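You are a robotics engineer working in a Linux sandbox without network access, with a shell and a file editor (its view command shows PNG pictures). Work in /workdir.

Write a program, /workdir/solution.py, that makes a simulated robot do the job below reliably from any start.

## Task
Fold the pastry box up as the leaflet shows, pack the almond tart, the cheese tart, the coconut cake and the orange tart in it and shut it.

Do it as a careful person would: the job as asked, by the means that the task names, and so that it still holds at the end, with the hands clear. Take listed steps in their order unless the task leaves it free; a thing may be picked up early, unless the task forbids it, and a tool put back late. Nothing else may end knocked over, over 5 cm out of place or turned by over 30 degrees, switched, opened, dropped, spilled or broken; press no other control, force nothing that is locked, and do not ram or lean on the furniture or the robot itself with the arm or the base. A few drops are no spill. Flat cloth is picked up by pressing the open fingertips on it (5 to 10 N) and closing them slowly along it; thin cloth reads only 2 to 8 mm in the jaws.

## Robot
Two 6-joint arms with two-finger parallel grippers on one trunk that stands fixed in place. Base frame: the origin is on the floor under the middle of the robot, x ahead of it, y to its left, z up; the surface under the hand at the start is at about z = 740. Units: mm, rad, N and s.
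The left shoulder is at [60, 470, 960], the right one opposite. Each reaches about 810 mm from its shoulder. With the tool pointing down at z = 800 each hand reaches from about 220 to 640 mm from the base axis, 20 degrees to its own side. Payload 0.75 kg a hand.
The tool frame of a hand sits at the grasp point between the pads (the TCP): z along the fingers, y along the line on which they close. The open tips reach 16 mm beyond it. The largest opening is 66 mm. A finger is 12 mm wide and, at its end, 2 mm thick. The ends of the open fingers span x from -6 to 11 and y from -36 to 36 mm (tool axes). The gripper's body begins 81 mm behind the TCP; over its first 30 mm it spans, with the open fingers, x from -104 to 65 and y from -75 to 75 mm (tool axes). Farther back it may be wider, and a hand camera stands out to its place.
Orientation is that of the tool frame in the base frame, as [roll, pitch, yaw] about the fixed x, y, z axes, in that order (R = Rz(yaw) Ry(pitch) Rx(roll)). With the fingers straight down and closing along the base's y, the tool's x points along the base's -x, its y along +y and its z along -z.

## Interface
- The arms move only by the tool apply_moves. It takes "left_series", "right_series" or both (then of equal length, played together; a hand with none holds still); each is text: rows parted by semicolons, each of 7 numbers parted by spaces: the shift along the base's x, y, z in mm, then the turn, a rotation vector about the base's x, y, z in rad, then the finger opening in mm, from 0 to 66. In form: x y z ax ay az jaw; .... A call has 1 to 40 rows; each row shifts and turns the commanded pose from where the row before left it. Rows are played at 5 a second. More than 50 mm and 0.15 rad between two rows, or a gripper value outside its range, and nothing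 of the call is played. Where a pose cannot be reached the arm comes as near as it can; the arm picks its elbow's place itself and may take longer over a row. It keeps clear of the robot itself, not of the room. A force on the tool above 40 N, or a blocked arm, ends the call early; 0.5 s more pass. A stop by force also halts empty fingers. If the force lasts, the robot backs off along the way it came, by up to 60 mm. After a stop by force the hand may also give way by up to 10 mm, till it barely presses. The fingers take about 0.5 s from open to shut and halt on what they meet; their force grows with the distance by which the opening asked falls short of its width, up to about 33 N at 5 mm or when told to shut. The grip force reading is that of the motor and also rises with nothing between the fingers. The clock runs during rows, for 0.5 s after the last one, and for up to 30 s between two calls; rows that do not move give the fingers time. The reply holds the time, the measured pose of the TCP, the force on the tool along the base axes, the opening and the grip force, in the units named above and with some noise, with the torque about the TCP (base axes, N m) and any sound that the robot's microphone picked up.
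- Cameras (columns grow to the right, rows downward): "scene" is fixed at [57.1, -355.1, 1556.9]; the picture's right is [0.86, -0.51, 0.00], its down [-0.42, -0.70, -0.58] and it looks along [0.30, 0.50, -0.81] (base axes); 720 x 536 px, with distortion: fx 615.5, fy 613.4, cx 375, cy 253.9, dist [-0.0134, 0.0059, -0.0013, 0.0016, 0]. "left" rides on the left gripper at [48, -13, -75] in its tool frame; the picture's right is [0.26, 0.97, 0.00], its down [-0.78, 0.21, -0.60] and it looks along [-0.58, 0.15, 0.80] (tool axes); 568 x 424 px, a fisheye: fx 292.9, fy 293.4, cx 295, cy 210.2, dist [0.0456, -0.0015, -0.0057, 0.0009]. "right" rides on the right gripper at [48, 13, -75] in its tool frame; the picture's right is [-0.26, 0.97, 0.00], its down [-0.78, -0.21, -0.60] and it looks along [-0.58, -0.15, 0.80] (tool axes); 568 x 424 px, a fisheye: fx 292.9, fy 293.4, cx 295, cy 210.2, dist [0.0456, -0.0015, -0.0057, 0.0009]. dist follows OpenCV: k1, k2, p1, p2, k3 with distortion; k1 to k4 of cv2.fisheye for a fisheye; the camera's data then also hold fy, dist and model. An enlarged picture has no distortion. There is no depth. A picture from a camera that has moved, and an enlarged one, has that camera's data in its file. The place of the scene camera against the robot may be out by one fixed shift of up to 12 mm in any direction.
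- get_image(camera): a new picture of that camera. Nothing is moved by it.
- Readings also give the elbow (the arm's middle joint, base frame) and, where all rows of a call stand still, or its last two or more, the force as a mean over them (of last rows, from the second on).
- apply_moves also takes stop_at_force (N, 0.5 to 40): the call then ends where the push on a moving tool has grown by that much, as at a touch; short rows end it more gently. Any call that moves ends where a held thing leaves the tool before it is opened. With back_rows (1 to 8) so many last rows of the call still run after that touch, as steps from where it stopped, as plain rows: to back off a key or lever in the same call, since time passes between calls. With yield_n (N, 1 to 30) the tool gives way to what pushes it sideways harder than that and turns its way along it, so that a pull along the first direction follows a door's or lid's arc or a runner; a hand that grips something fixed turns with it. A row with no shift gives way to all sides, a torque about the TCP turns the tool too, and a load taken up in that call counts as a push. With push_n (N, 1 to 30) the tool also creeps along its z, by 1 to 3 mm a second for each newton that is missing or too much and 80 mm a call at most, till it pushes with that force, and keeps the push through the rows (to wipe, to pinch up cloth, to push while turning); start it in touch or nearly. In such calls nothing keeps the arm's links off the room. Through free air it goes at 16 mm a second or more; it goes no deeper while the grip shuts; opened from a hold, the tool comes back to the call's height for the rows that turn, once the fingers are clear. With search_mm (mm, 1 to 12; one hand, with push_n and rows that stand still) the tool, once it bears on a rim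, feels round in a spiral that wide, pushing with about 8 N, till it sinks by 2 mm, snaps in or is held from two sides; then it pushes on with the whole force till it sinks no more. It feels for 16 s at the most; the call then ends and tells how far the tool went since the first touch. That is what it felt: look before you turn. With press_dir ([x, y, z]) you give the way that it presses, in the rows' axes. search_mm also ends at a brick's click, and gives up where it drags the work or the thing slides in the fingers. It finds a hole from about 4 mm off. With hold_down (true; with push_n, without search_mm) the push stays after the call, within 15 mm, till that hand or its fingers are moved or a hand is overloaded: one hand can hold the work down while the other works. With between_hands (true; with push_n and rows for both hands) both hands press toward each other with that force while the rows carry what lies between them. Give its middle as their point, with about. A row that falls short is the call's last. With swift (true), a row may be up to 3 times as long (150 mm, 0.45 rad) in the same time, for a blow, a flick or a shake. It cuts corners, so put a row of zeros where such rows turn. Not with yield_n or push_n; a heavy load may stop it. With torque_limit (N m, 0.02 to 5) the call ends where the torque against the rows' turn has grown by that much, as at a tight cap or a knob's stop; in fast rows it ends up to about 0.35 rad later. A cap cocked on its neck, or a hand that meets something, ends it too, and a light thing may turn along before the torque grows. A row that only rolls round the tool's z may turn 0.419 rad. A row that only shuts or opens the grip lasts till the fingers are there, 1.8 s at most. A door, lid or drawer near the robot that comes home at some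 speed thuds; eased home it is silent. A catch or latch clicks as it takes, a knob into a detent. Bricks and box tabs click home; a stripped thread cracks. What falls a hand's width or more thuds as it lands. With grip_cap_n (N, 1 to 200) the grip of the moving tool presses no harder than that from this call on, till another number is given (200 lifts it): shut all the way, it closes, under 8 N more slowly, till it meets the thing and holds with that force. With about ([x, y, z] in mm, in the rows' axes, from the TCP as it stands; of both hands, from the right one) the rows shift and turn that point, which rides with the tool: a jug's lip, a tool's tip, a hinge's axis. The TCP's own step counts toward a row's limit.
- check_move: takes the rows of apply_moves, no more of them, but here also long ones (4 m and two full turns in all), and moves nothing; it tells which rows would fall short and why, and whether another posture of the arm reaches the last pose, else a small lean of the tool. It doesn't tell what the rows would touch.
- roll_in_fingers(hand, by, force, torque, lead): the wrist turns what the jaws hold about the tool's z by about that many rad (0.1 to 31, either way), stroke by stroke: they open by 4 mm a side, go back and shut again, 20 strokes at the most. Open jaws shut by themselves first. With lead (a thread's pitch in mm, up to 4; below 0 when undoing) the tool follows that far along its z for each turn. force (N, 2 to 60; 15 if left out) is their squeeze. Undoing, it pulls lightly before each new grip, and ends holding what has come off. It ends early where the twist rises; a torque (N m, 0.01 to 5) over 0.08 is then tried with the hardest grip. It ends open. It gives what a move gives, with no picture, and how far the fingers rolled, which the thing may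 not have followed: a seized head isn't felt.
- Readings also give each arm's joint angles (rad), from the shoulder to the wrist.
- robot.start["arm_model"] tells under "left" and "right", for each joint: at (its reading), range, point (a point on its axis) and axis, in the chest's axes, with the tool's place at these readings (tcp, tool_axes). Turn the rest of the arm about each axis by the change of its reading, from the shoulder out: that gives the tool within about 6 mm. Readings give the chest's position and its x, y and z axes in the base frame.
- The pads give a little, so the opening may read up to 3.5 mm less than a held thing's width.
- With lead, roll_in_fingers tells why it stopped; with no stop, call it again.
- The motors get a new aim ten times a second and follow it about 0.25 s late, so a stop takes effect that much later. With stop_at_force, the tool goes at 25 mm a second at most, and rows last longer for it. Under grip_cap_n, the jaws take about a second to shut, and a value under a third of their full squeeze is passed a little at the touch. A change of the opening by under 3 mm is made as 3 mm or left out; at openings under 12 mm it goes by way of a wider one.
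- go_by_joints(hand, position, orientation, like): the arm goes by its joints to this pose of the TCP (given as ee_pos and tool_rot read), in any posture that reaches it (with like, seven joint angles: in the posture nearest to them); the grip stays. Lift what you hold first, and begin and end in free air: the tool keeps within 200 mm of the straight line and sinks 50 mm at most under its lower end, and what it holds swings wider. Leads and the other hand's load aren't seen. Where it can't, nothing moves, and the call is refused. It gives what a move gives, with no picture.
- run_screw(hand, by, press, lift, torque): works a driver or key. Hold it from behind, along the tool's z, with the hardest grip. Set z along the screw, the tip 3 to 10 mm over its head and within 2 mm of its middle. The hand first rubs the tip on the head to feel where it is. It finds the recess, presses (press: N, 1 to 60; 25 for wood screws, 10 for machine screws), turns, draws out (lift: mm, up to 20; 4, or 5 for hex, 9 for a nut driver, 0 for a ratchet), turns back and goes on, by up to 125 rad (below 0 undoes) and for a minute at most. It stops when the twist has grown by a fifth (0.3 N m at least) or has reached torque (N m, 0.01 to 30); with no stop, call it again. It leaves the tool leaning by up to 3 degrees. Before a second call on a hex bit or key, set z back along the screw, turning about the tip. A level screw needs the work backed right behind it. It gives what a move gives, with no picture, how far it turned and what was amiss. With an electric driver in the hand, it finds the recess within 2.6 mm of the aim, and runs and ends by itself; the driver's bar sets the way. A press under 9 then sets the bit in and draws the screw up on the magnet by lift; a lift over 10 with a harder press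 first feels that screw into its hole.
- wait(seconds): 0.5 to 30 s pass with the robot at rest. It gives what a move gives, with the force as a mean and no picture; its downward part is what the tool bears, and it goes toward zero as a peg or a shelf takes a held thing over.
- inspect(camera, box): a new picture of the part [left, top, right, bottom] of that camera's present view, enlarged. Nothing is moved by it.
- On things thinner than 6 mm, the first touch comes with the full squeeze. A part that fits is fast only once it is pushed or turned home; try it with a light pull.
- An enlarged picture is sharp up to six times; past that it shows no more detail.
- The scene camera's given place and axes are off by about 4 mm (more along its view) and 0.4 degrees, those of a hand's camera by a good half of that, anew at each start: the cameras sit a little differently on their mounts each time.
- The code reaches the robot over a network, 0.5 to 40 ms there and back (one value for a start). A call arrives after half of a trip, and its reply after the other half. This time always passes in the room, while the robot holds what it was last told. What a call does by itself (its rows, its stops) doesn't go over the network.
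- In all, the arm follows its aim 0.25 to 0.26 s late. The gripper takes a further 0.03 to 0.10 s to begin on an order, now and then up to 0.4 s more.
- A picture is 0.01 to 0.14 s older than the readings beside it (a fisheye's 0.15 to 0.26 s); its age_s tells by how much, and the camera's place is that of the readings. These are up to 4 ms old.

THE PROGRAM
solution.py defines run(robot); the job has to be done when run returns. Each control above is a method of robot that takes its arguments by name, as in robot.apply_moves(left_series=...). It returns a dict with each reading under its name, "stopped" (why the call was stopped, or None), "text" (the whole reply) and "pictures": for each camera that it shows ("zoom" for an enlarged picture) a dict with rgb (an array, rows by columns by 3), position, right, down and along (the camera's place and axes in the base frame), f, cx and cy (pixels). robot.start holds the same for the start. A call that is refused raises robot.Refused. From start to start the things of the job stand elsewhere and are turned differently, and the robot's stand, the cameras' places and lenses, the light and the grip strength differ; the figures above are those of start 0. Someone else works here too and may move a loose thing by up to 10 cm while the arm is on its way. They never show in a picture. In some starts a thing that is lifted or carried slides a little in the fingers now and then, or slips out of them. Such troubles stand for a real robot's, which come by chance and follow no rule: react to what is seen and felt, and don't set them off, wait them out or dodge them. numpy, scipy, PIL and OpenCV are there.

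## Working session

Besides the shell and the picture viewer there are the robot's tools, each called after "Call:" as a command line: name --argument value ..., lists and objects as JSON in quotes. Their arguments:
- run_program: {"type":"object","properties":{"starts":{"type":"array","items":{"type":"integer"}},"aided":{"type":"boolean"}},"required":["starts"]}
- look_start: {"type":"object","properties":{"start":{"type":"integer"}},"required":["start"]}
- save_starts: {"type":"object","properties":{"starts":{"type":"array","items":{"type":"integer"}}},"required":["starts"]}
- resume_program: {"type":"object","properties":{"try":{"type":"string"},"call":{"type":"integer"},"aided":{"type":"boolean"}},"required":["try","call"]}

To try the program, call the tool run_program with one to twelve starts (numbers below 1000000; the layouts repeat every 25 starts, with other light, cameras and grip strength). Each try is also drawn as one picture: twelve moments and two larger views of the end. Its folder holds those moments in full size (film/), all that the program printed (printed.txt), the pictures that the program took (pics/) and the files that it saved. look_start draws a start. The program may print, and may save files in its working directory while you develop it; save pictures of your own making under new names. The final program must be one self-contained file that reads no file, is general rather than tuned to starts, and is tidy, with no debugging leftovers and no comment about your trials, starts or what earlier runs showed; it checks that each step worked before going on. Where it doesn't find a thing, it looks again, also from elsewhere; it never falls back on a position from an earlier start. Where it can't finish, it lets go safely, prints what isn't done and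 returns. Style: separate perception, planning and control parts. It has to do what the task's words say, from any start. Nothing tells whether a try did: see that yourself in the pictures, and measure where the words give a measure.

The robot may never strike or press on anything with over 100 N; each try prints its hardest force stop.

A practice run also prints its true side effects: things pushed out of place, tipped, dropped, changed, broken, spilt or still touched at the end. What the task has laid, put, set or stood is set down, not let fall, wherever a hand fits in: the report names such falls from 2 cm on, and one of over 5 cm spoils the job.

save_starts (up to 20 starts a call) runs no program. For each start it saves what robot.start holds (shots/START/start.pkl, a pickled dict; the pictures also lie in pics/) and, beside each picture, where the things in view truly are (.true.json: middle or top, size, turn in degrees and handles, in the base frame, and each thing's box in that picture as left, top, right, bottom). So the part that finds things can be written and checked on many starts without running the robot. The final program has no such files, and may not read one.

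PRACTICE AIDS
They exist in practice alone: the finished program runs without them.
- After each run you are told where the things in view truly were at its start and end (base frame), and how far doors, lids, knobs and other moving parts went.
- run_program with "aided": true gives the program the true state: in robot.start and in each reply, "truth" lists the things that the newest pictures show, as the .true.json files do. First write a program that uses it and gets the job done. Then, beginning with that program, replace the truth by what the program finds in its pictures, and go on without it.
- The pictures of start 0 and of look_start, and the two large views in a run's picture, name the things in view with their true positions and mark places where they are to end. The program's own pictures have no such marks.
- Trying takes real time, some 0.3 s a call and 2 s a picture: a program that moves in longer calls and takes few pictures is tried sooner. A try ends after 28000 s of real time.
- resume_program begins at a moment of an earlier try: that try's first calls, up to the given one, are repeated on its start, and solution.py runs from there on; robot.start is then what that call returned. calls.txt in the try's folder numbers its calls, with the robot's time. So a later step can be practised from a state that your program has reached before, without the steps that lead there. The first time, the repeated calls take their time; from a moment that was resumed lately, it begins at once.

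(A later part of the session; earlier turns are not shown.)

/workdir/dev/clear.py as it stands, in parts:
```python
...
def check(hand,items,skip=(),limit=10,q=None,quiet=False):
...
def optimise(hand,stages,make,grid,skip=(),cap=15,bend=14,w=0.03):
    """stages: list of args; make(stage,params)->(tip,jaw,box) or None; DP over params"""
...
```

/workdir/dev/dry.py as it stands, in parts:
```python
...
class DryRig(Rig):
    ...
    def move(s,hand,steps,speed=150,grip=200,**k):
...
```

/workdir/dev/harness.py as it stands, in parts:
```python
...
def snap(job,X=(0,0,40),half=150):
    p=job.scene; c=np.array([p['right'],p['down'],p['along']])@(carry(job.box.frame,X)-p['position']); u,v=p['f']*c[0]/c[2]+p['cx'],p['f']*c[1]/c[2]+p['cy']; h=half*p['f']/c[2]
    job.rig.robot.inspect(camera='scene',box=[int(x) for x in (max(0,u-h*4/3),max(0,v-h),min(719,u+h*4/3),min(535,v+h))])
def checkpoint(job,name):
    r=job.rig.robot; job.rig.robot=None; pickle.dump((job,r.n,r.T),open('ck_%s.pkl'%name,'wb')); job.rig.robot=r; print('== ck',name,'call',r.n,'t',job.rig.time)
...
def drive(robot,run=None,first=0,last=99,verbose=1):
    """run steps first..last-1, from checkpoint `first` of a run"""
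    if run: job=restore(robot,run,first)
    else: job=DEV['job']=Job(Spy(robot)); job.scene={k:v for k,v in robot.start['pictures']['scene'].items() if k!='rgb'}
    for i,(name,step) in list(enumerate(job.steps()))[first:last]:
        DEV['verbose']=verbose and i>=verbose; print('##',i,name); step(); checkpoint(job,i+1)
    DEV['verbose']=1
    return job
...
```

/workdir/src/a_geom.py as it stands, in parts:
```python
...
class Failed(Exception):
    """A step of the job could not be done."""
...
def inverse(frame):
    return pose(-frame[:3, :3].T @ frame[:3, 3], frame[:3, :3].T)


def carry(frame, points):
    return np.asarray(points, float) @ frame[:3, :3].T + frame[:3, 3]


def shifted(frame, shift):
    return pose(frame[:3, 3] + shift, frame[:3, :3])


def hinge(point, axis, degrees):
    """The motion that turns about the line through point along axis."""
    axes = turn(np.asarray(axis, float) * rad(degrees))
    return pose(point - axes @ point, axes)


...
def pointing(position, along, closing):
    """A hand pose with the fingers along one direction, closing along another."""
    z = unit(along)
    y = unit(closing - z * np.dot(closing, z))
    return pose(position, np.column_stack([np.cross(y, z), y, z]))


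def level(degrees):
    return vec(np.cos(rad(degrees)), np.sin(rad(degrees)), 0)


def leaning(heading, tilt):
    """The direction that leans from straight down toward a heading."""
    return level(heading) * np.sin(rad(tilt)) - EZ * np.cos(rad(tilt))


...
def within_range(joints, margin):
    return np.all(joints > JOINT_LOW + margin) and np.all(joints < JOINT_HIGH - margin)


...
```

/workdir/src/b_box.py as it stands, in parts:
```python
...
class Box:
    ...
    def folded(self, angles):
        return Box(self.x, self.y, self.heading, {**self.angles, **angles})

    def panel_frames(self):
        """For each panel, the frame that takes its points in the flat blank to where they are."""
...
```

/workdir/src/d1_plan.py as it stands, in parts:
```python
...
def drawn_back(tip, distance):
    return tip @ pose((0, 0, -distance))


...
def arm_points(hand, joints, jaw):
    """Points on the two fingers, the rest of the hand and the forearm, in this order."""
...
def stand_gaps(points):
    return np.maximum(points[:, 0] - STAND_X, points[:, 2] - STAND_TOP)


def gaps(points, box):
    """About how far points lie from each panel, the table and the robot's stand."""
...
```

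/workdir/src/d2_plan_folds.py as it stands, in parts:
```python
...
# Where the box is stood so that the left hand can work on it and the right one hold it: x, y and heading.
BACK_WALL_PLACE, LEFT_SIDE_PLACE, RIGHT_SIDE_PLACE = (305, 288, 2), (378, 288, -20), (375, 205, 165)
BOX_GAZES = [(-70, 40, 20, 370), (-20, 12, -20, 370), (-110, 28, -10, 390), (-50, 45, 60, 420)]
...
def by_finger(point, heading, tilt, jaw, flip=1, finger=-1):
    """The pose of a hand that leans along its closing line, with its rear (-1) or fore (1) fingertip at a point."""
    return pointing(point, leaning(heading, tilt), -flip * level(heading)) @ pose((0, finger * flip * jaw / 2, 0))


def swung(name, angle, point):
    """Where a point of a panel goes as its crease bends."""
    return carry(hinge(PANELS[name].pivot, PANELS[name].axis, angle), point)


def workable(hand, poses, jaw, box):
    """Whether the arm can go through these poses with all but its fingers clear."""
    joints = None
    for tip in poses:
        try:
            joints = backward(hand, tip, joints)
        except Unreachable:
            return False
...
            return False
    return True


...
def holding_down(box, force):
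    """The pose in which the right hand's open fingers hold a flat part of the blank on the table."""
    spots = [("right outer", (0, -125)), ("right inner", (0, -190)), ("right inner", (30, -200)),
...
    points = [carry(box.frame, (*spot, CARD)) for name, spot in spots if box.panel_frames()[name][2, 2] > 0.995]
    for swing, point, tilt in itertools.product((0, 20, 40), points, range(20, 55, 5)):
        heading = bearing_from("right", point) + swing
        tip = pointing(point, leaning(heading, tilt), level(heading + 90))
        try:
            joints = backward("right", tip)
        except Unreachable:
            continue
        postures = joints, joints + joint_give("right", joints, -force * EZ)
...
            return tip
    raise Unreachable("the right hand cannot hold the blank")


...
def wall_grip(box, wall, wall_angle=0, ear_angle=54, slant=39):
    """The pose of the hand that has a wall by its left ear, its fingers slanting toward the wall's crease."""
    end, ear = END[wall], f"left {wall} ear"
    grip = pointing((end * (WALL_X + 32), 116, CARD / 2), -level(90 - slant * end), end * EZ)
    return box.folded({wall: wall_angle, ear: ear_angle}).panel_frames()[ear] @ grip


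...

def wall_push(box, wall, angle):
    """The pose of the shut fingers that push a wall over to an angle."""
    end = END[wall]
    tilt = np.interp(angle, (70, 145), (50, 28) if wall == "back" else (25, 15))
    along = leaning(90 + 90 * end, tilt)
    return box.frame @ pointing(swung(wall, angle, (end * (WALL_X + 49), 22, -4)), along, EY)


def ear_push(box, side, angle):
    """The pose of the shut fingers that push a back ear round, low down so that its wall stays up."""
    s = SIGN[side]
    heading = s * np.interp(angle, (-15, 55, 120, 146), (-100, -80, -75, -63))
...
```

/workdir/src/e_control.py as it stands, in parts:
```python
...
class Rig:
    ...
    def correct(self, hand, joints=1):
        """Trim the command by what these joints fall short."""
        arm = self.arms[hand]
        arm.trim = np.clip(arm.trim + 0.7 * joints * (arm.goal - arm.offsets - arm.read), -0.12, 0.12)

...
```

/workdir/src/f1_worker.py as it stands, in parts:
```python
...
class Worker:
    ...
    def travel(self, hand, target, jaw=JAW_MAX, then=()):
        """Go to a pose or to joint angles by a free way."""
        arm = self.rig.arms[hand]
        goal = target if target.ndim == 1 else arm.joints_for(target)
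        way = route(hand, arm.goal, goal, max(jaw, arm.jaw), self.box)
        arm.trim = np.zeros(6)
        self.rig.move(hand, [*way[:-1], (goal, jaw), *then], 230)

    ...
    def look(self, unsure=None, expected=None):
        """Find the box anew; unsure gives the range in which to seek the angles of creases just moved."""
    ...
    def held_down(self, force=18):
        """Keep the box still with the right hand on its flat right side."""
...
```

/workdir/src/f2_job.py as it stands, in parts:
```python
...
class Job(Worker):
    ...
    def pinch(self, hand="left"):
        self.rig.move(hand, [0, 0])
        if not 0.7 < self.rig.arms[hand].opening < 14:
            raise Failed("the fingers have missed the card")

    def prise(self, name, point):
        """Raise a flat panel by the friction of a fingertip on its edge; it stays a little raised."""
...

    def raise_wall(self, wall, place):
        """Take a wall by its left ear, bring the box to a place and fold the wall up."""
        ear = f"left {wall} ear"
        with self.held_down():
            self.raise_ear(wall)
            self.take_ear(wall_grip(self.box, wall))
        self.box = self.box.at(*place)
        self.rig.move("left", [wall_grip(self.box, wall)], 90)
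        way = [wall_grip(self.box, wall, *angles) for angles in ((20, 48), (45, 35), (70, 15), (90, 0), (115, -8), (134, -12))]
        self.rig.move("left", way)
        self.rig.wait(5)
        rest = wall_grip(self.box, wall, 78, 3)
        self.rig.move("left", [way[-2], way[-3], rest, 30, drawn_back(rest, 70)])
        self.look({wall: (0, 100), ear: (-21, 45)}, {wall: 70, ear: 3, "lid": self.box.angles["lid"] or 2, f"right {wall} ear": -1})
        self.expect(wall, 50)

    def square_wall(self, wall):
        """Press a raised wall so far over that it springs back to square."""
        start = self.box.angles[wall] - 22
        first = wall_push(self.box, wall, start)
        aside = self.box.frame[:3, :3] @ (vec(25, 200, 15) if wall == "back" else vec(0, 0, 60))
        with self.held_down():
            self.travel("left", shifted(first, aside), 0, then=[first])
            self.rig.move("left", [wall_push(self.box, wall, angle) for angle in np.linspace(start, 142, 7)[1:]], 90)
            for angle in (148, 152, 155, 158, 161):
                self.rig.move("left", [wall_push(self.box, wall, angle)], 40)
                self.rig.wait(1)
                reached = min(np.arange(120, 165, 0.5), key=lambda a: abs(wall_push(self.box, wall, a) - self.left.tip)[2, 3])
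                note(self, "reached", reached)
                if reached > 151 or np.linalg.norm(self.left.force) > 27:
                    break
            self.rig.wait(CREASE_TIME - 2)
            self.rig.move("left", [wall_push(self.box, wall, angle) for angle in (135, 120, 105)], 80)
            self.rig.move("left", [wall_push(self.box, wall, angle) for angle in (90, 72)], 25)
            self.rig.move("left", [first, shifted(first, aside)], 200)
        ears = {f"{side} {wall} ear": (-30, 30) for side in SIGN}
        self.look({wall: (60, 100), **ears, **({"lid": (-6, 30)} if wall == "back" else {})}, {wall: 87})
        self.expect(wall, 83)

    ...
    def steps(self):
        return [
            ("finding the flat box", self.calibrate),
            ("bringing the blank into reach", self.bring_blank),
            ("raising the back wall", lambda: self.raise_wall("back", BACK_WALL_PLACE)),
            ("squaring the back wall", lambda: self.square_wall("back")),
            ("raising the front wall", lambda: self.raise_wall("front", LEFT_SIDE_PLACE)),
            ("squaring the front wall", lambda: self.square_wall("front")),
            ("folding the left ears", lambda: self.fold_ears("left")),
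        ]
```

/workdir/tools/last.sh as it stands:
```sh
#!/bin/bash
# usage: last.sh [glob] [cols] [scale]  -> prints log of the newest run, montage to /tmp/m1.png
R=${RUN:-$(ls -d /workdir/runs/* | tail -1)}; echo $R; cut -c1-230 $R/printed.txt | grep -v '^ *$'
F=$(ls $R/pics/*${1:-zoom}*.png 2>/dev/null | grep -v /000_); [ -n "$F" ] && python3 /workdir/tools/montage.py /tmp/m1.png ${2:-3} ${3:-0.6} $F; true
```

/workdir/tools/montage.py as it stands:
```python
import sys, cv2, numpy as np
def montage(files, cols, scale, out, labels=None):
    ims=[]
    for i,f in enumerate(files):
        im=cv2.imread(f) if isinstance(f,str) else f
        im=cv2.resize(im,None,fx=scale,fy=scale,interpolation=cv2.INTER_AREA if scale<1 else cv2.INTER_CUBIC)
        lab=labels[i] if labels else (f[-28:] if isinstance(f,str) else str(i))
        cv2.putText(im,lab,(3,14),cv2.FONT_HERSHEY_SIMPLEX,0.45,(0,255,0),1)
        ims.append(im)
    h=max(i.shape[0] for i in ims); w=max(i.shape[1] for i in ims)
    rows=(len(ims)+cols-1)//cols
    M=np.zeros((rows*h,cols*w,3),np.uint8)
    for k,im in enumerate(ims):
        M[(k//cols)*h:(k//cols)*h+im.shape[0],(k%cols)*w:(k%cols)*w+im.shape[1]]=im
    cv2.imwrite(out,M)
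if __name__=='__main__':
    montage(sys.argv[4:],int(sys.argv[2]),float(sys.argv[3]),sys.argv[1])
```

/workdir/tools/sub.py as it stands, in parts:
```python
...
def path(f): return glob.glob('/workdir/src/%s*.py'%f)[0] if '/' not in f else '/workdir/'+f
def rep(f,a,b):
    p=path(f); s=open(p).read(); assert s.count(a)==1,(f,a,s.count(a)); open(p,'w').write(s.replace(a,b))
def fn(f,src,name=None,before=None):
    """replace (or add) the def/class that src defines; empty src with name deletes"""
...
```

```bash
cd /workdir; tools/py - <<'E'
from sub import *
rep('d2','''("right inner", (0, -190)), ("floor", (0, -50)),
             ("back", (97, -60)), ("right front ear", (-97, -120))]''','''("right inner", (0, -190)), ("right inner", (30, -200)),
             ("right inner", (-25, -205)), ("floor", (0, -50)), ("back", (97, -60)), ("right front ear", (-97, -120))]''')
rep('d2',"(20, 30, 40, 50)):","range(20, 55, 5)):")
rep('d2','''        if all(within_range(q, 0.08) and stand_gaps(arm_points("right", q, JAW_MAX)).min() > 20 for q in postures):
''','''        if joints[4] > rad(18) and all(
                within_range(q, 0.07) and stand_gaps(arm_points("right", q, JAW_MAX)).min() > 20 for q in postures):
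''')
rep('d2','''        if not within_range(joints, 0.2) or gaps(arm_points(hand, joints, jaw)[2 * len(FINGER):], box).min() < 4:
''','''        points = arm_points(hand, joints, jaw)
        if not within_range(joints, 0.2) or gaps(points[2 * len(FINGER):], box).min() < 4 or stand_gaps(points).min() < 18:
''')
E
tools/py dev/dry.py -1 | grep -B1 -v layout
cat > /tmp/t3.py <<'E'
from clear import *
for W in ((372,288,-20),):
  b0=Box(*W,{'left back ear':0,'lid':3}); print(W)
  for Y in (22,72):
   def make(t,p):
    head,tilt,spin=p
    return b0.frame@pointing(swung('back',t,(WALL_X+49,Y,-4)),leaning(head,tilt),level(head+spin)),0,b0.folded({'back':max(t,76),'lid':3 if t<130 else 12})
   optimise('left',(60,80,100,125,148),make,(range(-180,-109,10),(15,22,30,38,46,54),range(210,361,30)),skip=('back',),cap=8)
E
tools/py /tmp/t3.py
```

```text
layout 6
   held_down r [67 66 48  0 47  0]  NEARLIMIT
--
layout 24
t 49.800000000000004
(372, 288, -20)
60 (-180, 30, 360) [24 56 56  2 98 94] rail/lid -0 fore/tuck 3
80 (-180, 38, 360) [ 24  59  51   3 108  94] rail/lid -0 f/lid 4 rail/tuck 5
100 (-180, 38, 360) [ 24  55  60   3 104  94] f/lid 7
125 (-180, 46, 360) [ 24  58  58   3 109  94] 
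148 (-180, 46, 360) [ 24  56  65   3 105  94] 
60 (-110, 54, 330) [ 1 58 65 39 96 87] rail/left wing 0 f/left wing 2 f/left back ear 6
80 (-120, 54, 330) [  3  59  62  34 102  82] rail/left wing 1 f/left back ear 1 f/lid 2 f/left wing 2
100 (-140, 46, 330) [  8  56  61  21 104  76] f/lid 7
125 (-140, 54, 330) [  7  59  62  23 108  70] 
148 (-140, 54, 330) [  7  58  67  22 105  68] 
```

```bash
cd /workdir; tools/py - <<'E'
from sub import *
fn('f2','''
    def bring_forward(self):
        """Slide the box away from the robot by its back ear, to make room before its front wall."""
        angles = self.box.angles["back"], self.box.angles["left back ear"]
        grip = wall_grip(self.box, "back", *angles)
        self.travel("left", drawn_back(grip, 55), 30)
        self.rig.move("left", [grip], 100)
        self.pinch()
        self.box = self.box.at(*LEFT_SIDE_PLACE)
        there = wall_grip(self.box, "back", *angles)
        self.rig.move("left", [there, 30, drawn_back(there, 55)], 80)
        self.look({"left back ear": (-30, 30)})
''',before='square_wall')
rep('f2','''        self.box = self.box.at(*place)
        self.rig.move("left", [wall_grip(self.box, wall)], 90)
''','')
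rep('f2','def raise_wall(self, wall, place)','def raise_wall(self, wall)')
rep('f2','by its left ear, bring the box to a place and fold the wall up','by its left ear and fold it up')
rep('f2','"back", BACK_WALL_PLACE)','"back")')
rep('f2','''            ("raising the front wall", lambda: self.raise_wall("front", LEFT_SIDE_PLACE)),''','''            ("making room for the front wall", self.bring_forward),
            ("raising the front wall", lambda: self.raise_wall("front")),''')
rep('d2',"(305, 288, 2)","(310, 288, -2)")
E
tools/py dev/dry.py 4 3 | grep -v ' r '
cat > solution.py <<'E'
import sys; sys.path.insert(0,'/workdir/dev')
from harness import *
@guarded
def run(robot):
    job=drive(robot)
E
```

```text
layout 3
## 4 making room for the front wall t=129
   travel l 25 [-24  28 119  49  69  35]  
   bring_forward l 3 [-17  33 122  56  62  31] cube/left wing 5 
   pinch l 3 [-17  33 122  56  62  31] f/left back ear -1 cube/left wing 5 
   bring_forward l 13 [-12  47  79  42  87  47] f/left back ear -1 cube/left wing 5 
   travel l 13 [-28 -13 130  32  88 -42]  
   travel l 8 [ 10 -40 139   7  71 -37]  
## 5 raising the front wall t=146
   travel l 7 [ -2  17 133  19  36 -38]  
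   prise l 2 [ -2  19 133  21  33 -40] f/table -2 f/left front ear 5 f/front 9 
   prise l 4 [  2  19 134  25  34 -39] f/table -2 f/left front ear 2 f/front 10 
   prise l 3 [  5  10 135  23  42 -31]  
   prise l 3 [ -4  10 131  16  45 -36]  
   travel l 5 [-28 -13 130  32  88 -42]  
   travel l 8 [ 10 -40 139   7  71 -37]  
   travel l 10 [ -41   17  154   76   53 -119]  
   take_ear l 3 [ -28   27  152   96   51 -130] f/left front ear -1 f/table 1 
   take_ear l 5 [ -28   27  152   96   51 -130] f/left front ear -1 
   pinch l 2 [ -28   27  152   96   51 -130] f/left front ear 7 
   raise_wall l 28 [-10  46  97  30  87  77] f/left front ear 9 
   raise_wall l 14 [-26  30 113  38  79  13] f/left front ear 8 d405/table 9 
   travel l 10 [-28 -13 130  32  88 -42]  
   travel l 8 [ 10 -40 139   7  71 -37]  
## 6 squaring the front wall t=196
   travel l 18 [  33    4  158 -137    8  149] cube/stand 7  STAND 7 SINGULAR
   square_wall l 16 [ 28  12 136  -8  16  16] f/front -1  STAND 11 SINGULAR
   square_wall l 1 [ 28  13 135  -8  16  15]  
   square_wall l 1 [ 28  14 135  -8  16  15]  
   square_wall l 3 [ 30   5 146 -20  10  29]  
   square_wall l 10 [ 32   2 154 -95   5 106] f/front -1  SINGULAR
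   square_wall l 15 [ 33 -14 155 -22  15  34] f/front 3  STAND 7 SINGULAR
   travel l 7 [ 10 -40 139   7  71 -37]  
   travel l 8 [-28 -13 130  32  88 -42]  
## 7 folding the left ears t=242
   travel l 25 [ -5  52  75  32  80 132] rail/left wing 4 f/left back ear 6 
   fold_back_ear l 3 [ -8  40 101  42  63 130] f/left back ear 1 rail/left wing 5 f/left outer 8 
   fold_back_ear l 2 [ -6  35 112  49  56 129] f/left outer 8 
   fold_back_ear l 2 [ -1  34 116  57  50 131] cube/left back ear 8 f/floor 8 
   fold_back_ear l 2 [  2  32 120  67  44 132] cube/left back ear 6 f/floor 8 d405/front 9 
   fold_back_ear l 7 [-14  30 104  39  69 134] cube/left back ear 7 f/floor 8 
   travel l 17 [  7   3 132   1  43  74]  
   fold_front_ear l 3 [  8  12 134   1  31  74]  
   pinch l 3 [  8  12 134   1  31  74] f/left front ear -1 
   fold_front_ear l 24 [ 21  13 132   0  32 -61] f/left front ear -1 
   fold_front_ear l 13 [ 15   6 126   0  45  -6] f/front 0 
   travel l 5 [ 10 -40 139   7  71 -37]  
   travel l 8 [-28 -13 130  32  88 -42]  
t 308.29999999999995
```

```bash
cd /workdir; tools/py - <<'E'
from sub import *
fn('d2','''
def wall_push(box, wall, angle):
    """The pose of the shut fingers that push a wall over to an angle."""
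    point = swung(wall, angle, (END[wall] * (WALL_X + 49), 22, -4))
    if wall == "back":
        along = leaning(180, np.interp(angle, (70, 145), (50, 28)))
    else:
        along = leaning(0, 6)
        point[2] = max(point[2], 50 * (angle < 90))
    return box.frame @ pointing(point, along, EY)
''')
rep('f2','vec(0, 0, 60))','vec(0, 0, 35))')
E
tools/py dev/dry.py 0 3
```

```text
layout 3
t 300.1
```

Call:
run_program --starts '[3]' --aided true

```text
start 3: the program ran to its end; ended at 401 s after 202 calls; force stops 0; side effects: none; picture: runs/037_start3/film.png
truly, at the start (base frame, mm): pastry box middle [356.0, 138.0, 741.0], turned -75.0 degrees; almond tart middle [341.0, -297.0, 755.0], turned 82.0 degrees; pastry box inside top [360.0, 139.0, 743.0], turned -75.0 degrees; cheese tart middle [430.0, -310.0, 755.0], turned 122.0 degrees; coconut cake middle [355.0, -198.0, 755.0], turned 162.0 degrees; orange tart middle [444.0, -211.0, 755.0], turned -158.0 degrees; small baking tray middle [392.0, -254.0, 745.0], turned -8.0 degrees; red staff t-shirt middle [438.0, -487.0, 784.0], its own corners (two of the hem, then the upper outer ends) [[429.0, -393.0, 744.0], [457.0, -497.0, 742.0], [308.0, -406.0, 752.0], [497.0, -417.0, 741.0]], the middle of its top edge [405.0, -598.0, 745.0], 12% lying open; pastry box right front ear middle [293.0, -3.0, 741.0], turned to -0.0 degrees (shut 90.0, open 0.0); pastry box front wall middle [262.0, 113.0, 741.0], turned to 0.0 degrees (shut 90.0, open 0.0); pastry box right outer wall middle [387.0, 18.0, 741.0], turned to 0.0 degrees (shut 90.0, open 0.0); pastry box right wall top middle [396.0, -15.0, 741.0], turned to 0.0 degrees (shut 90.0, open 0.0); pastry box right inner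 wall middle [404.0, -47.0, 741.0], turned to 0.0 degrees (shut 90.0, open 0.0); pastry box right back ear middle [479.0, 46.0, 741.0], turned to 0.0 degrees (shut 90.0, open 0.0); pastry box left front ear middle [233.0, 229.0, 741.0], turned to -0.0 degrees (shut 90.0, open 0.0); pastry box back wall middle [450.0, 162.0, 741.0], turned to -0.0 degrees (shut 90.0, open 0.0)
truly, at the end (base frame, mm): pastry box middle [370.0, 280.0, 741.0], turned -109.0 degrees; almond tart middle [341.0, -297.0, 755.0], turned 82.0 degrees; pastry box inside top [374.0, 279.0, 743.0], turned -109.0 degrees; cheese tart middle [430.0, -310.0, 755.0], turned 122.0 degrees; coconut cake middle [355.0, -198.0, 755.0], turned 162.0 degrees; orange tart middle [444.0, -211.0, 755.0], turned -158.0 degrees; pastry box left front ear middle [363.0, 378.0, 773.0], turned to 89.7 degrees (shut 90.0, open 0.0); pastry box front wall middle [305.0, 303.0, 772.0], turned to 85.6 degrees (shut 90.0, open 0.0); pastry box left lid wing middle [486.0, 351.0, 868.0], turned to 0.0 degrees (shut 90.0, open 0.0); pastry box left wall top middle [422.0, 429.0, 742.0], turned to 0.9 degrees (shut 90.0, open 0.0); pastry box left outer wall middle [411.0, 397.0, 742.0], turned to 0.0 degrees (shut 90.0, open 0.0); pastry box left inner wall middle [432.0, 461.0, 742.0], turned to 0.5 degrees (shut 90.0, open 0.0); pastry box left back ear middle [439.0, 352.0, 775.0], turned to 88.8 degrees (shut 90.0, open 0.0); pastry box tuck flap middle [464.0, 248.0, 957.0], turned to -0.8 degrees (shut 90.0, open 0.0); pastry box lid middle [451.0, 252.0, 866.0], turned to 0.5 degrees (shut 90.0, open 0.0); pastry box back wall middle [437.0, 257.0, 772.0], turned to 80.9 degrees (shut 90.0, open 0.0)
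truly, parts that move: pastry box right front ear turns from 90 (shut) to 0 (open) degrees: -0 at the start, -47.3 to 1.7 on the way, -25.5 at the end; pastry box front wall turns from 90 (shut) to 0 (open) degrees: 0 at the start, 0 to 146.6 on the way, 85.6 at the end; pastry box right outer wall turns from 90 (shut) to 0 (open) degrees: 0 at the start, 0 to 1.9 on the way, -0 at the end; pastry box right wall top turns from 90 (shut) to 0 (open) degrees: 0 at the start, -0.1 to 0.3 on the way, 0.3 at the end; pastry box right inner wall turns from 90 (shut) to 0 (open) degrees: 0 at the start, 0 to 0.2 on the way, 0.1 at the end; pastry box right back ear turns from 90 (shut) to 0 (open) degrees: 0 at the start, -27.3 to 0.4 on the way, -11.9 at the end; pastry box left front ear turns from 90 (shut) to 0 (open) degrees: -0 at the start, -25.8 to 150.4 on the way, 89.7 at the end; pastry box back wall turns from 90 (shut) to 0 (open) degrees: -0 at the start, -0 to 147.4 on the way, 80.9 at the end
```

```bash
cd /workdir; tools/last.sh
```

```text
/workdir/runs/037_start3
## 0 finding the flat box
== ck 1 call 47 t 58.8
## 1 bringing the blank into reach
  51 l [93 124 7] e[1 -2 2] F9 j66.0 box=(356,139,741,15,0)
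  52 l [93 120 7] e[19 25 -2] F24 j66.1 
  53 l [93 81 66] e[20 9 9] F8 j66.0 box=(358,137,741,14,0) B=2.2 LB=66.9
  54 l [91 141 61] e[-1 1 -1] F13 j66.0 LB=30.8
  60 LOOK 0.94 [355.2 135.8  14.5] [358. 137.  14.] LB=31 0.3s
  62 l [100 105 25] e[1 -1 2] F9 j57.0 B=0.0
  63 l [100 105 24] e[1 -1 1] F10 j3.1 LB=57.1
  64 l [101 105 23] e[2 -0 1] F7 j1.9 LB=54.8
  68 l [101 103 23] e[3 -2 0] F10 j1.9 box=(314,288,742,-3,0)
  69 l [100 139 66] e[1 1 -1] F8 j55.9 LB=31.0
  75 LOOK 0.94 [311.6 285.8  -2.4] [314. 288.  -3.] LB=31 0.3s
== ck 2 call 75 t 115.0
## 2 raising the back wall
  79 l [100 105 23] e[2 -0 1] F18 j55.9 box=(312,287,742,-2,0)
  80 l [100 105 23] e[1 0 1] F11 j3.1 LB=54.3
  81 l [100 106 23] e[1 0 1] F14 j1.9 
  85 l [48 115 29] e[0 -0 1] F6 j1.9 box=(311,288,742,-5,0) B=132.8 LB=-9.6
  86 wait l [48 116 29] e[0 0 1] F5 j1.9 
  87 l [78 172 75] e[0 1 -1] F8 j30.0 box=(310,293,742,-8,0) B=72.3 LB=8.1
  93 LOOK 0.87 [306.4 291.5  -7.4] [310. 293.  -8.] B=73 lid=-2(0) LB=8 RB=-2(0) 0.5s
== ck 3 call 93 t 160.6
## 3 squaring the back wall
  call 96 NOTE None ['the left forearm leant on something, up to 14 N']
  call 97 NOTE None ['the left forearm leant on something, up to 14 N']
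  97 l [35 24 39] e[4 2 3] F15 j0.0 box=(308,293,742,-7,0) B=132.9 RF=1.7 LB=1.7
  98 l [33 24 37] e[5 2 5] F13 j0.0 B=135.4 LB=-0.6
  99 wait l [32 24 37] e[5 2 5] F13 j0.0 RB=-1.8
    99 reached 140.5
  100 l [31 24 34] e[5 2 5] F10 j0.0 B=138.3 LB=-3.5 RB=-3.4
  101 wait l [29 24 34] e[4 2 4] F9 j0.0 LB=-7.7 RB=-6.9
    101 reached 145.5
  102 l [29 24 32] e[4 2 5] F15 j0.0 B=141.5 LB=-10.2 RB=-9.1
  103 wait l [27 24 31] e[3 2 4] F11 j0.0 B=143.1 LB=-16.4 RB=-14.5
    103 reached 149.5
  104 l [27 24 30] e[4 2 5] F14 j0.0 B=144.3 LB=-18.6 RB=-16.5
  105 wait l [26 24 29] e[3 2 4] F14 j0.0 B=145.7 LB=-22.9 RB=-20.8
    105 reached 152.0
  106 wait l [24 25 28] e[1 3 3] F11 j0.0 B=147.4 LB=-27.9 RB=-27.3
  107 l [59 23 51] e[-0 1 1] F11 j0.0 B=103.2 LB=-3.8 RB=-12.0
  108 l [87 22 46] e[1 0 -0] F16 j0.0 B=86.9
  109 l [122 226 52] e[-5 4 1] F19 j0.0 Lt=1.3
  118 LOOK 0.82 [305.2 290.6  -7.2] [308. 293.  -7.] B=84(87) lid=4(0) LB=0(-4) RB=-14(-12) 0.5s
== ck 4 call 118 t 209.6
## 4 making room for the front wall
  120 l [69 118 34] e[-1 2 1] F5 j29.7 
  121 l [69 117 33] e[-1 1 -0] F5 j1.9 B=84.5 LB=-0.4
  122 l [74 162 71] e[1 3 3] F8 j30.0 box=(371,291,742,-19,0) B=83.1
  128 LOOK 0.89 [368.5 290.1 -19.2] [371. 291. -19.] B=85(83) lid=-3(0) RB=-13 0.4s
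== ck 5 call 128 t 230.8
## 5 raising the front wall
  132 l [-92 129 6] e[-0 3 1] F10 j65.8 box=(370,289,742,-19,0)
  133 l [-92 116 8] e[-1 17 1] F18 j66.0 LF=1.4
  134 l [-89 80 53] e[-1 2 -1] F11 j65.8 LF=62.1
  135 l [-92 141 61] e[-0 1 -1] F5 j65.8 LF=27.8
  141 LOOK 0.89 [367.3 287.2 -19.2] [369. 288. -19.] B=86(83) lid=-3(0) LF=31(28) LB=2 RB=-13 0.4s
  143 l [-98 108 22] e[1 3 -0] F7 j55.9 
  144 l [-95 108 23] e[3 2 0] F8 j3.0 box=(370,287,741,-19,0) LF=51.0
  145 l [-96 107 23] e[3 2 0] F9 j2.2 
  149 l [-48 117 29] e[0 2 1] F11 j2.1 box=(375,286,743,-19,2) F=129.2 LF=-11.1
  150 wait l [-47 117 29] e[1 2 0] F8 j1.9 
  151 l [-78 174 77] e[-0 4 1] F8 j30.0 box=(372,287,741,-19,0) F=75.1 LF=3.1
  157 LOOK 0.83 [369.  285.9 -18.5] [372. 287. -19.] F=77(75) B=85(82) lid=-4(0) LF=3 RB=-13 0.4s
== ck 6 call 157 t 288.7
## 6 squaring the front wall
  161 l [-36 23 36] e[-5 1 1] F14 j0.0 box=(371,284,741,-19,0) F=136.2 LF=-0.7 RF=-42.4
  162 l [-32 23 33] e[-4 1 1] F19 j0.0 F=140.9 LF=-5.5 RF=-45.4
  163 wait l [-32 23 32] e[-4 1 0] F16 j0.0 LF=-13.6
    163 reached 147.5
  164 l [-30 23 30] e[-4 1 1] F17 j0.0 F=144.8 LF=-16.9 RF=-47.1
  165 wait l [-29 23 29] e[-4 1 0] F13 j0.0 LF=-23.0
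    165 reached 151.5
  166 wait l [-28 23 29] e[-2 1 -0] F11 j0.0 F=146.6 LF=-25.8
  167 l [-60 25 50] e[-1 3 -1] F10 j0.0 F=104.6 LF=-3.4 RF=-25.5
  168 l [-85 23 50] e[1 1 0] F10 j0.0 F=86.0
  169 l [-101 23 89] e[-2 1 4] F8 j0.0 
  178 LOOK 0.88 [371.  283.4 -18.6] [372. 285. -19.] F=87 B=86(82) lid=-4(0) LF=-4 RF=-26 RB=-11 0.4s
== ck 7 call 178 t 330.8
## 7 folding the left ears
  182 l [33 132 10] e[0 4 -2] F14 j0.0 box=(371,282,741,-19,0) LB=42.4
  183 l [15 97 11] e[-0 1 -1] F12 j0.0 LB=81.2
  184 l [25 62 13] e[0 2 1] F13 j0.0 B=81.7 LB=124.6
  185 l [38 49 13] e[-0 1 1] F11 j0.0 LB=149.2
  186 wait l [38 49 14] e[-0 1 2] F7 j0.0 
  187 l [13 162 74] e[3 -0 1] F7 j0.0 LB=88.9
  189 l [-72 123 36] e[-1 1 0] F6 j30.9 
  190 l [-72 122 35] e[-1 0 -1] F9 j1.9 
  191 l [-54 54 37] e[-0 -8 0] F15 j2.1 LF=150.2
  192 wait l [-54 54 38] e[-1 -8 0] F12 j2.1 F=84.7
  193 l [-40 89 97] e[-0 -1 -1] F7 j22.1 LF=89.7
  202 LOOK 0.89 [369.  278.9 -18.6] [370. 280. -19.] F=87 B=86(81) lid=-6(0) LF=90 RF=-26 LB=91(89) RB=-11 0.5s
== ck 8 call 202 t 401.2
```

```bash
cd /workdir
tools/py - <<'E'
from sub import *
fn('d2','''
def side_frame(box, side):
    """The box's frame, turned so that this side lies toward its y."""
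    return box.frame @ hinge(np.zeros(3), EZ, 90 - 90 * SIGN[side])
''')
fn('d2','''
def rolling(box, side, outer, curl, back_off=0):
    """The pose and opening that have a side's outer wall at one angle and its inner wall curled over by another.

    The fore fingertip drives the inner wall; the rear one comes to keep the outer wall from springing open.
    """
    frames = Box(0, 0, 0, {"left outer": outer, "left top": curl / 2, "left inner": curl / 2}).panel_frames()
    x, lean = (-12, 24) if side == "left" else (8, 0)
    fore = carry(frames["left inner"], (x, np.interp(curl, (110, 160), (207, 202)), -back_off)) - TABLE * EZ
    rear = carry(frames["left outer"], (x, OUTER_Y + 47, 0)) - TABLE * EZ
    rear[2] = min(rear[2], fore[2])
    tilt, jaw = deg(np.arctan2(fore[2] - rear[2], rear[1] - fore[1])), np.linalg.norm(rear - fore)
    if curl < 55:
        tilt, jaw = 50, np.interp(outer, (35, 70), (0, 60))
    return side_frame(box, side) @ by_finger(fore, -90, tilt, jaw, finger=1) @ hinge(np.zeros(3), EY, -lean), jaw
''')
E
cat > /tmp/t3.py <<'E'
from clear import *
b=Box(372,283,-19,{'back':88,'front':88,'lid':8,'left back ear':90,'left front ear':90})
check('left',[((o,c),*rolling(b,'left',o,c,k),b.folded({'left outer':o,'left top':c/2,'left inner':c/2})) for o,c,k in ((20,6,20),(20,6,0),(45,15,0),(70,25,0),(86,38,0),(88,60,0),(88,90,0),(88,116,0),(88,130,0),(89,160,0),(90,180,0))],skip=('left inner','left outer','left top'),limit=15)
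E
tools/py /tmp/t3.py
cat > solution.py <<'E'
import sys; sys.path.insert(0,'/workdir/dev')
from harness import *
@guarded
def run(robot):
    job=drive(robot,'037',8); rig=job.rig
    with job.held_down():
        b=job.box.folded({'back':91})
        at=lambda a: b.frame@pointing(carry(inverse(b.frame)@b.folded({'lid':a}).panel_frames()['lid'],(245,60,-3)),leaning(-100,60),EX)
        job.travel('left',shifted(at(-28),b.frame[:3,1]*100),0,then=[at(-28)])
        for a in (0,15,28): rig.move('left',[at(a)],100)
        rig.move('left',[at(10),at(-5),shifted(at(-5),b.frame[:3,1]*100)],100)
        job.prise('left inner',(0,SIDE_EDGE))
        job.look({'left outer':(0,60),'left inner':(0,45),'lid':(0,30)},{'left outer':15,'left top':2,'left inner':5})
        checkpoint(job,'a')
        o,c=job.box.angles['left outer'],job.box.angles['left top']+job.box.angles['left inner']
        R=lambda *a: rolling(job.box,'left',*a)
        first,j=R(o,c,14); job.travel('left',shifted(first,job.box.frame[:3,1]*35),j,then=[first])
        for o,c in ((o+10,c+3),(50,max(c,18)),(70,max(c,27)),(85,40),(87,60),(88,76),(88,90),(88,103),(88,116),(88,130),(88,145),(89,160),(90,170),(90,180)):
            rig.move('left',[R(o,c)],100); rig.correct('left',SIDEWAYS_JOINTS)
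            if c in(60,103,130,160,180): snap(job,(0,90,40),100)
            if np.linalg.norm(job.left.force)>28: break
        checkpoint(job,'b'); raise Failed('end')
E
```

```text
(20, 6) [-29  39 111  57  67 -78]  
(20, 6) [-28  36 113  57  67 -77]  
(45, 15) [-25  27 119  58  67 -73]  
(70, 25) [-20  24 125  63  64 -74]  
(86, 38) [-14  22 130  69  60 -76]  
(88, 60) [-10  22 133  73  55 -79]  f/left front ear 3
(88, 90) [  3  12 138  70  29 -74]  f/left front ear 4 d405/left wing 12 f/left back ear 15
(88, 116) [ 19   9 140   7   6  -6]  f/left front ear 5 d405/lid 8 d405/left wing 8 d405/tuck 12 f/left back ear 15
(88, 130) [ 19  11 141   0   4   0]  f/left front ear 5 d405/lid 9 d405/left wing 9 f/left back ear 14 d405/tuck 15
(89, 160) [ 17  14 141  37   1 -39]  f/left front ear 4 f/front 10 d405/left wing 11 d405/lid 11 f/left back ear 14
(90, 180) [ 16  15 141  88   1 -91]  f/left front ear 3 f/front 6 d405/lid 11 d405/left wing 11 f/left back ear 13
```

Call:
resume_program --try "037_start3" --call 202 --aided true

```text
start 3: the program ran to its end; ended at 441 s after 23 calls; force stops 0; side effects: pastry box right side is still touched; pastry box left inner is still touched; picture: runs/038_start3/film.png
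truly, at the start (base frame, mm): pastry box middle [356.0, 138.0, 741.0], turned -75.0 degrees; almond tart middle [341.0, -297.0, 755.0], turned 82.0 degrees; pastry box inside top [360.0, 139.0, 743.0], turned -75.0 degrees; cheese tart middle [430.0, -310.0, 755.0], turned 122.0 degrees; coconut cake middle [355.0, -198.0, 755.0], turned 162.0 degrees; orange tart middle [444.0, -211.0, 755.0], turned -158.0 degrees; small baking tray middle [392.0, -254.0, 745.0], turned -8.0 degrees; red staff t-shirt middle [438.0, -487.0, 784.0], its own corners (two of the hem, then the upper outer ends) [[429.0, -393.0, 744.0], [457.0, -497.0, 742.0], [308.0, -406.0, 752.0], [497.0, -417.0, 741.0]], the middle of its top edge [405.0, -598.0, 745.0], 12% lying open; pastry box right front ear middle [293.0, -3.0, 741.0], turned to -0.0 degrees (shut 90.0, open 0.0); pastry box front wall middle [262.0, 113.0, 741.0], turned to 0.0 degrees (shut 90.0, open 0.0); pastry box right outer wall middle [387.0, 18.0, 741.0], turned to 0.0 degrees (shut 90.0, open 0.0); pastry box right wall top middle [396.0, -15.0, 741.0], turned to 0.0 degrees (shut 90.0, open 0.0); pastry box right inner wall middle [404.0, -47.0, 741.0], turned to 0.0 degrees (shut 90.0, open 0.0); pastry box right back ear middle [479.0, 46.0, 741.0], turned to 0.0 degrees (shut 90.0, open 0.0); pastry box left front ear middle [233.0, 229.0, 741.0], turned to -0.0 degrees (shut 90.0, open 0.0); pastry box back wall middle [450.0, 162.0, 741.0], turned to -0.0 degrees (shut 90.0, open 0.0)
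truly, at the end (base frame, mm): pastry box middle [365.0, 274.0, 752.0], turned -108.0 degrees; almond tart middle [341.0, -297.0, 755.0], turned 82.0 degrees; pastry box inside top [368.0, 272.0, 754.0], turned -108.0 degrees; cheese tart middle [430.0, -310.0, 755.0], turned 122.0 degrees; coconut cake middle [355.0, -198.0, 755.0], turned 162.0 degrees; orange tart middle [444.0, -211.0, 755.0], turned -158.0 degrees; pastry box right outer wall middle [327.0, 156.0, 742.0], turned to 5.7 degrees (shut 90.0, open 0.0); pastry box right wall top middle [316.0, 124.0, 742.0], turned to 0.9 degrees (shut 90.0, open 0.0); pastry box left inner wall middle [403.0, 391.0, 850.0], turned to 19.5 degrees (shut 90.0, open 0.0); pastry box left wall top middle [404.0, 394.0, 817.0], turned to 20.9 degrees (shut 90.0, open 0.0); pastry box right inner wall middle [306.0, 92.0, 742.0], turned to 0.1 degrees (shut 90.0, open 0.0); pastry box right back ear middle [396.0, 136.0, 769.0], turned to -12.4 degrees (shut 90.0, open 0.0); pastry box left outer wall middle [399.0, 378.0, 788.0], turned to 50.9 degrees (shut 90.0, open 0.0); pastry box right front ear middle [252.0, 185.0, 769.0], turned to -25.9 degrees (shut 90.0, open 0.0); pastry box left front ear middle [356.0, 367.0, 792.0], turned to 89.6 degrees (shut 90.0, open 0.0); pastry box left back ear middle [426.0, 345.0, 791.0], turned to 88.8 degrees (shut 90.0, open 0.0)
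truly, parts that move: pastry box right front ear turns from 90 (shut) to 0 (open) degrees: -0 at the start, -47.3 to 1.7 on the way, -25.9 at the end; pastry box front wall turns from 90 (shut) to 0 (open) degrees: 0 at the start, 0 to 146.6 on the way, 85.9 at the end; pastry box right outer wall turns from 90 (shut) to 0 (open) degrees: 0 at the start, 0 to 5.7 on the way, 5.7 at the end; pastry box right wall top turns from 90 (shut) to 0 (open) degrees: 0 at the start, -0.1 to 0.9 on the way, 0.9 at the end; pastry box right inner wall turns from 90 (shut) to 0 (open) degrees: 0 at the start, 0 to 0.2 on the way, 0.1 at the end; pastry box right back ear turns from 90 (shut) to 0 (open) degrees: 0 at the start, -27.3 to 0.4 on the way, -12.4 at the end; pastry box left front ear turns from 90 (shut) to 0 (open) degrees: -0 at the start, -25.8 to 150.4 on the way, 89.6 at the end; pastry box back wall turns from 90 (shut) to 0 (open) degrees: -0 at the start, -0 to 147.4 on the way, 88.7 at the end
```

```bash
cd /workdir; tools/last.sh
```

```text
/workdir/runs/038_start3
  206 l [66 61 180] e[-2 1 -0] F16 j0.0 box=(368,277,742,-19,0) F=85.6 B=91.7 LF=89.7 RF=-25.5 LB=88.8 RB=-11.9
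  207 l [37 61 176] e[-0 1 -0] F17 j0.0 lid=13.7
  208 l [15 62 170] e[2 2 3] F17 j0.0 box=(364,278,742,-17,0) lid=21.2 Lw=3.1 Rw=-14.9
  209 l [76 163 178] e[-2 3 -1] F16 j0.0 B=88.9 lid=6.9 Lw=1.5 Rw=-0.9
  211 l [-2 194 6] e[-2 0 1] F7 j66.0 
  212 l [2 182 10] e[-3 30 4] F22 j66.1 Lo=1.5
  213 l [4 144 51] e[-3 12 -0] F12 j66.0 Lt=29.8 Li=31.5
  214 l [-3 210 60] e[-3 2 -2] F11 j66.0 Lo=-0.2 Lt=10.6 Li=11.7
  220 LOOK 0.81 [361.  275.3 -17.1] [364. 277. -18.] F=86 B=90 lid=3(7) LF=89 RF=-24(-26) LB=91(89) RB=-13 Lo=2(-0) Lt=5(11) Li=13 0.5s
== ck a call 220 t 433.6
  222 l [-14 201 38] e[-2 3 -3] F12 j0.0 box=(364,277,745,-18,2) Lo=5.8 Lt=16.1 Li=16.7 Ro=2.4
  223 l [-13 164 85] e[-1 1 -1] F14 j25.1 box=(364,276,750,-18,5) Lo=30.2 Lt=23.6 Li=23.2 Ro=5.0
  224 l [-12 147 89] e[0 17 0] F16 j58.8 Lo=49.4 Lt=22.4 Li=21.4
  call 225 NOTE stopped in row 2 (left hand): the arm was blocked (hand on something outside); the command ['stops so far: 1', 'stopped in row 2 (left hand): the arm was blocked (hand on something outside); the commanded pose is n
Traceback (most recent call last):
  File "solution.py", line 19, in run
    rig.move('left',[R(o,c)],100); rig.correct('left',SIDEWAYS_JOINTS)
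  File "/workdir/src/e_control.py", line 138, in move
    raise Stopped(f"a move ended early: {reply['stopped']}")
harness.Stopped: a move ended early: stopped in row 2 (left hand): the arm was blocked (hand on something outside); the commanded pose is now the measured one
```

```bash
cd /workdir; tail -3 runs/038_start3/calls.txt | cut -c1-600; python3 -c "
import cv2
im=cv2.imread('/workdir/runs/038_start3/film.png'); cv2.imwrite('/tmp/m1.png',im[600:])"
```

```text
223 439.2 s apply_moves
224 440.2 s apply_moves
225 441.4 s apply_moves
```

View /tmp/m1.png

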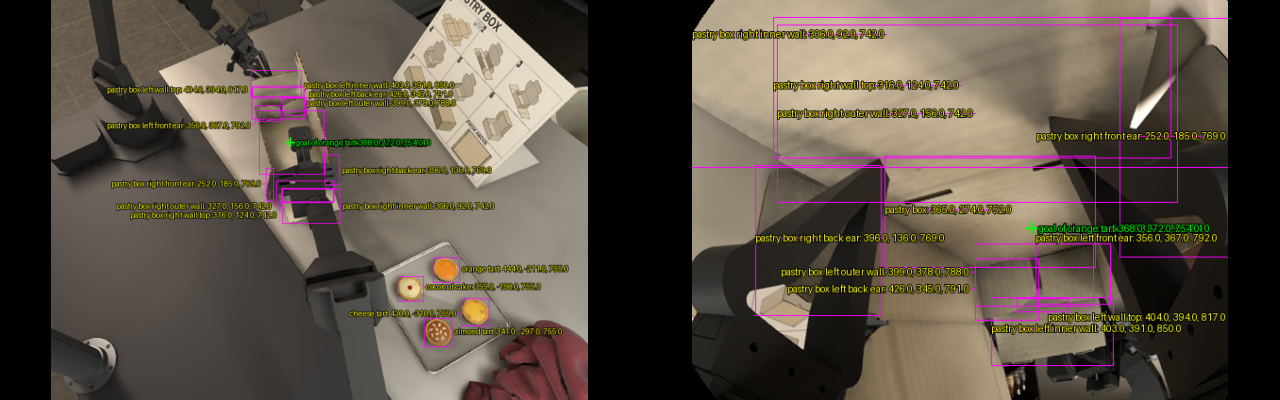

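```bash
cd /workdir
ls runs/038_start3/film | tail -5; python3 -c "
import cv2,glob
f=sorted(glob.glob('/workdir/runs/038_start3/film/*'))
im=cv2.imread([x for x in f if 'png' in x or 'jpg' in x][11]); print(im.shape); cv2.imwrite('/tmp/m1.png',cv2.resize(im[0:220,120:400],None,fx=3.5,fy=3.5,interpolation=cv2.INTER_CUBIC))"
```

```text
07_191s.png
08_243s.png
09_303s.png
10_359s.png
11_441s.png
(400, 640, 3)
```

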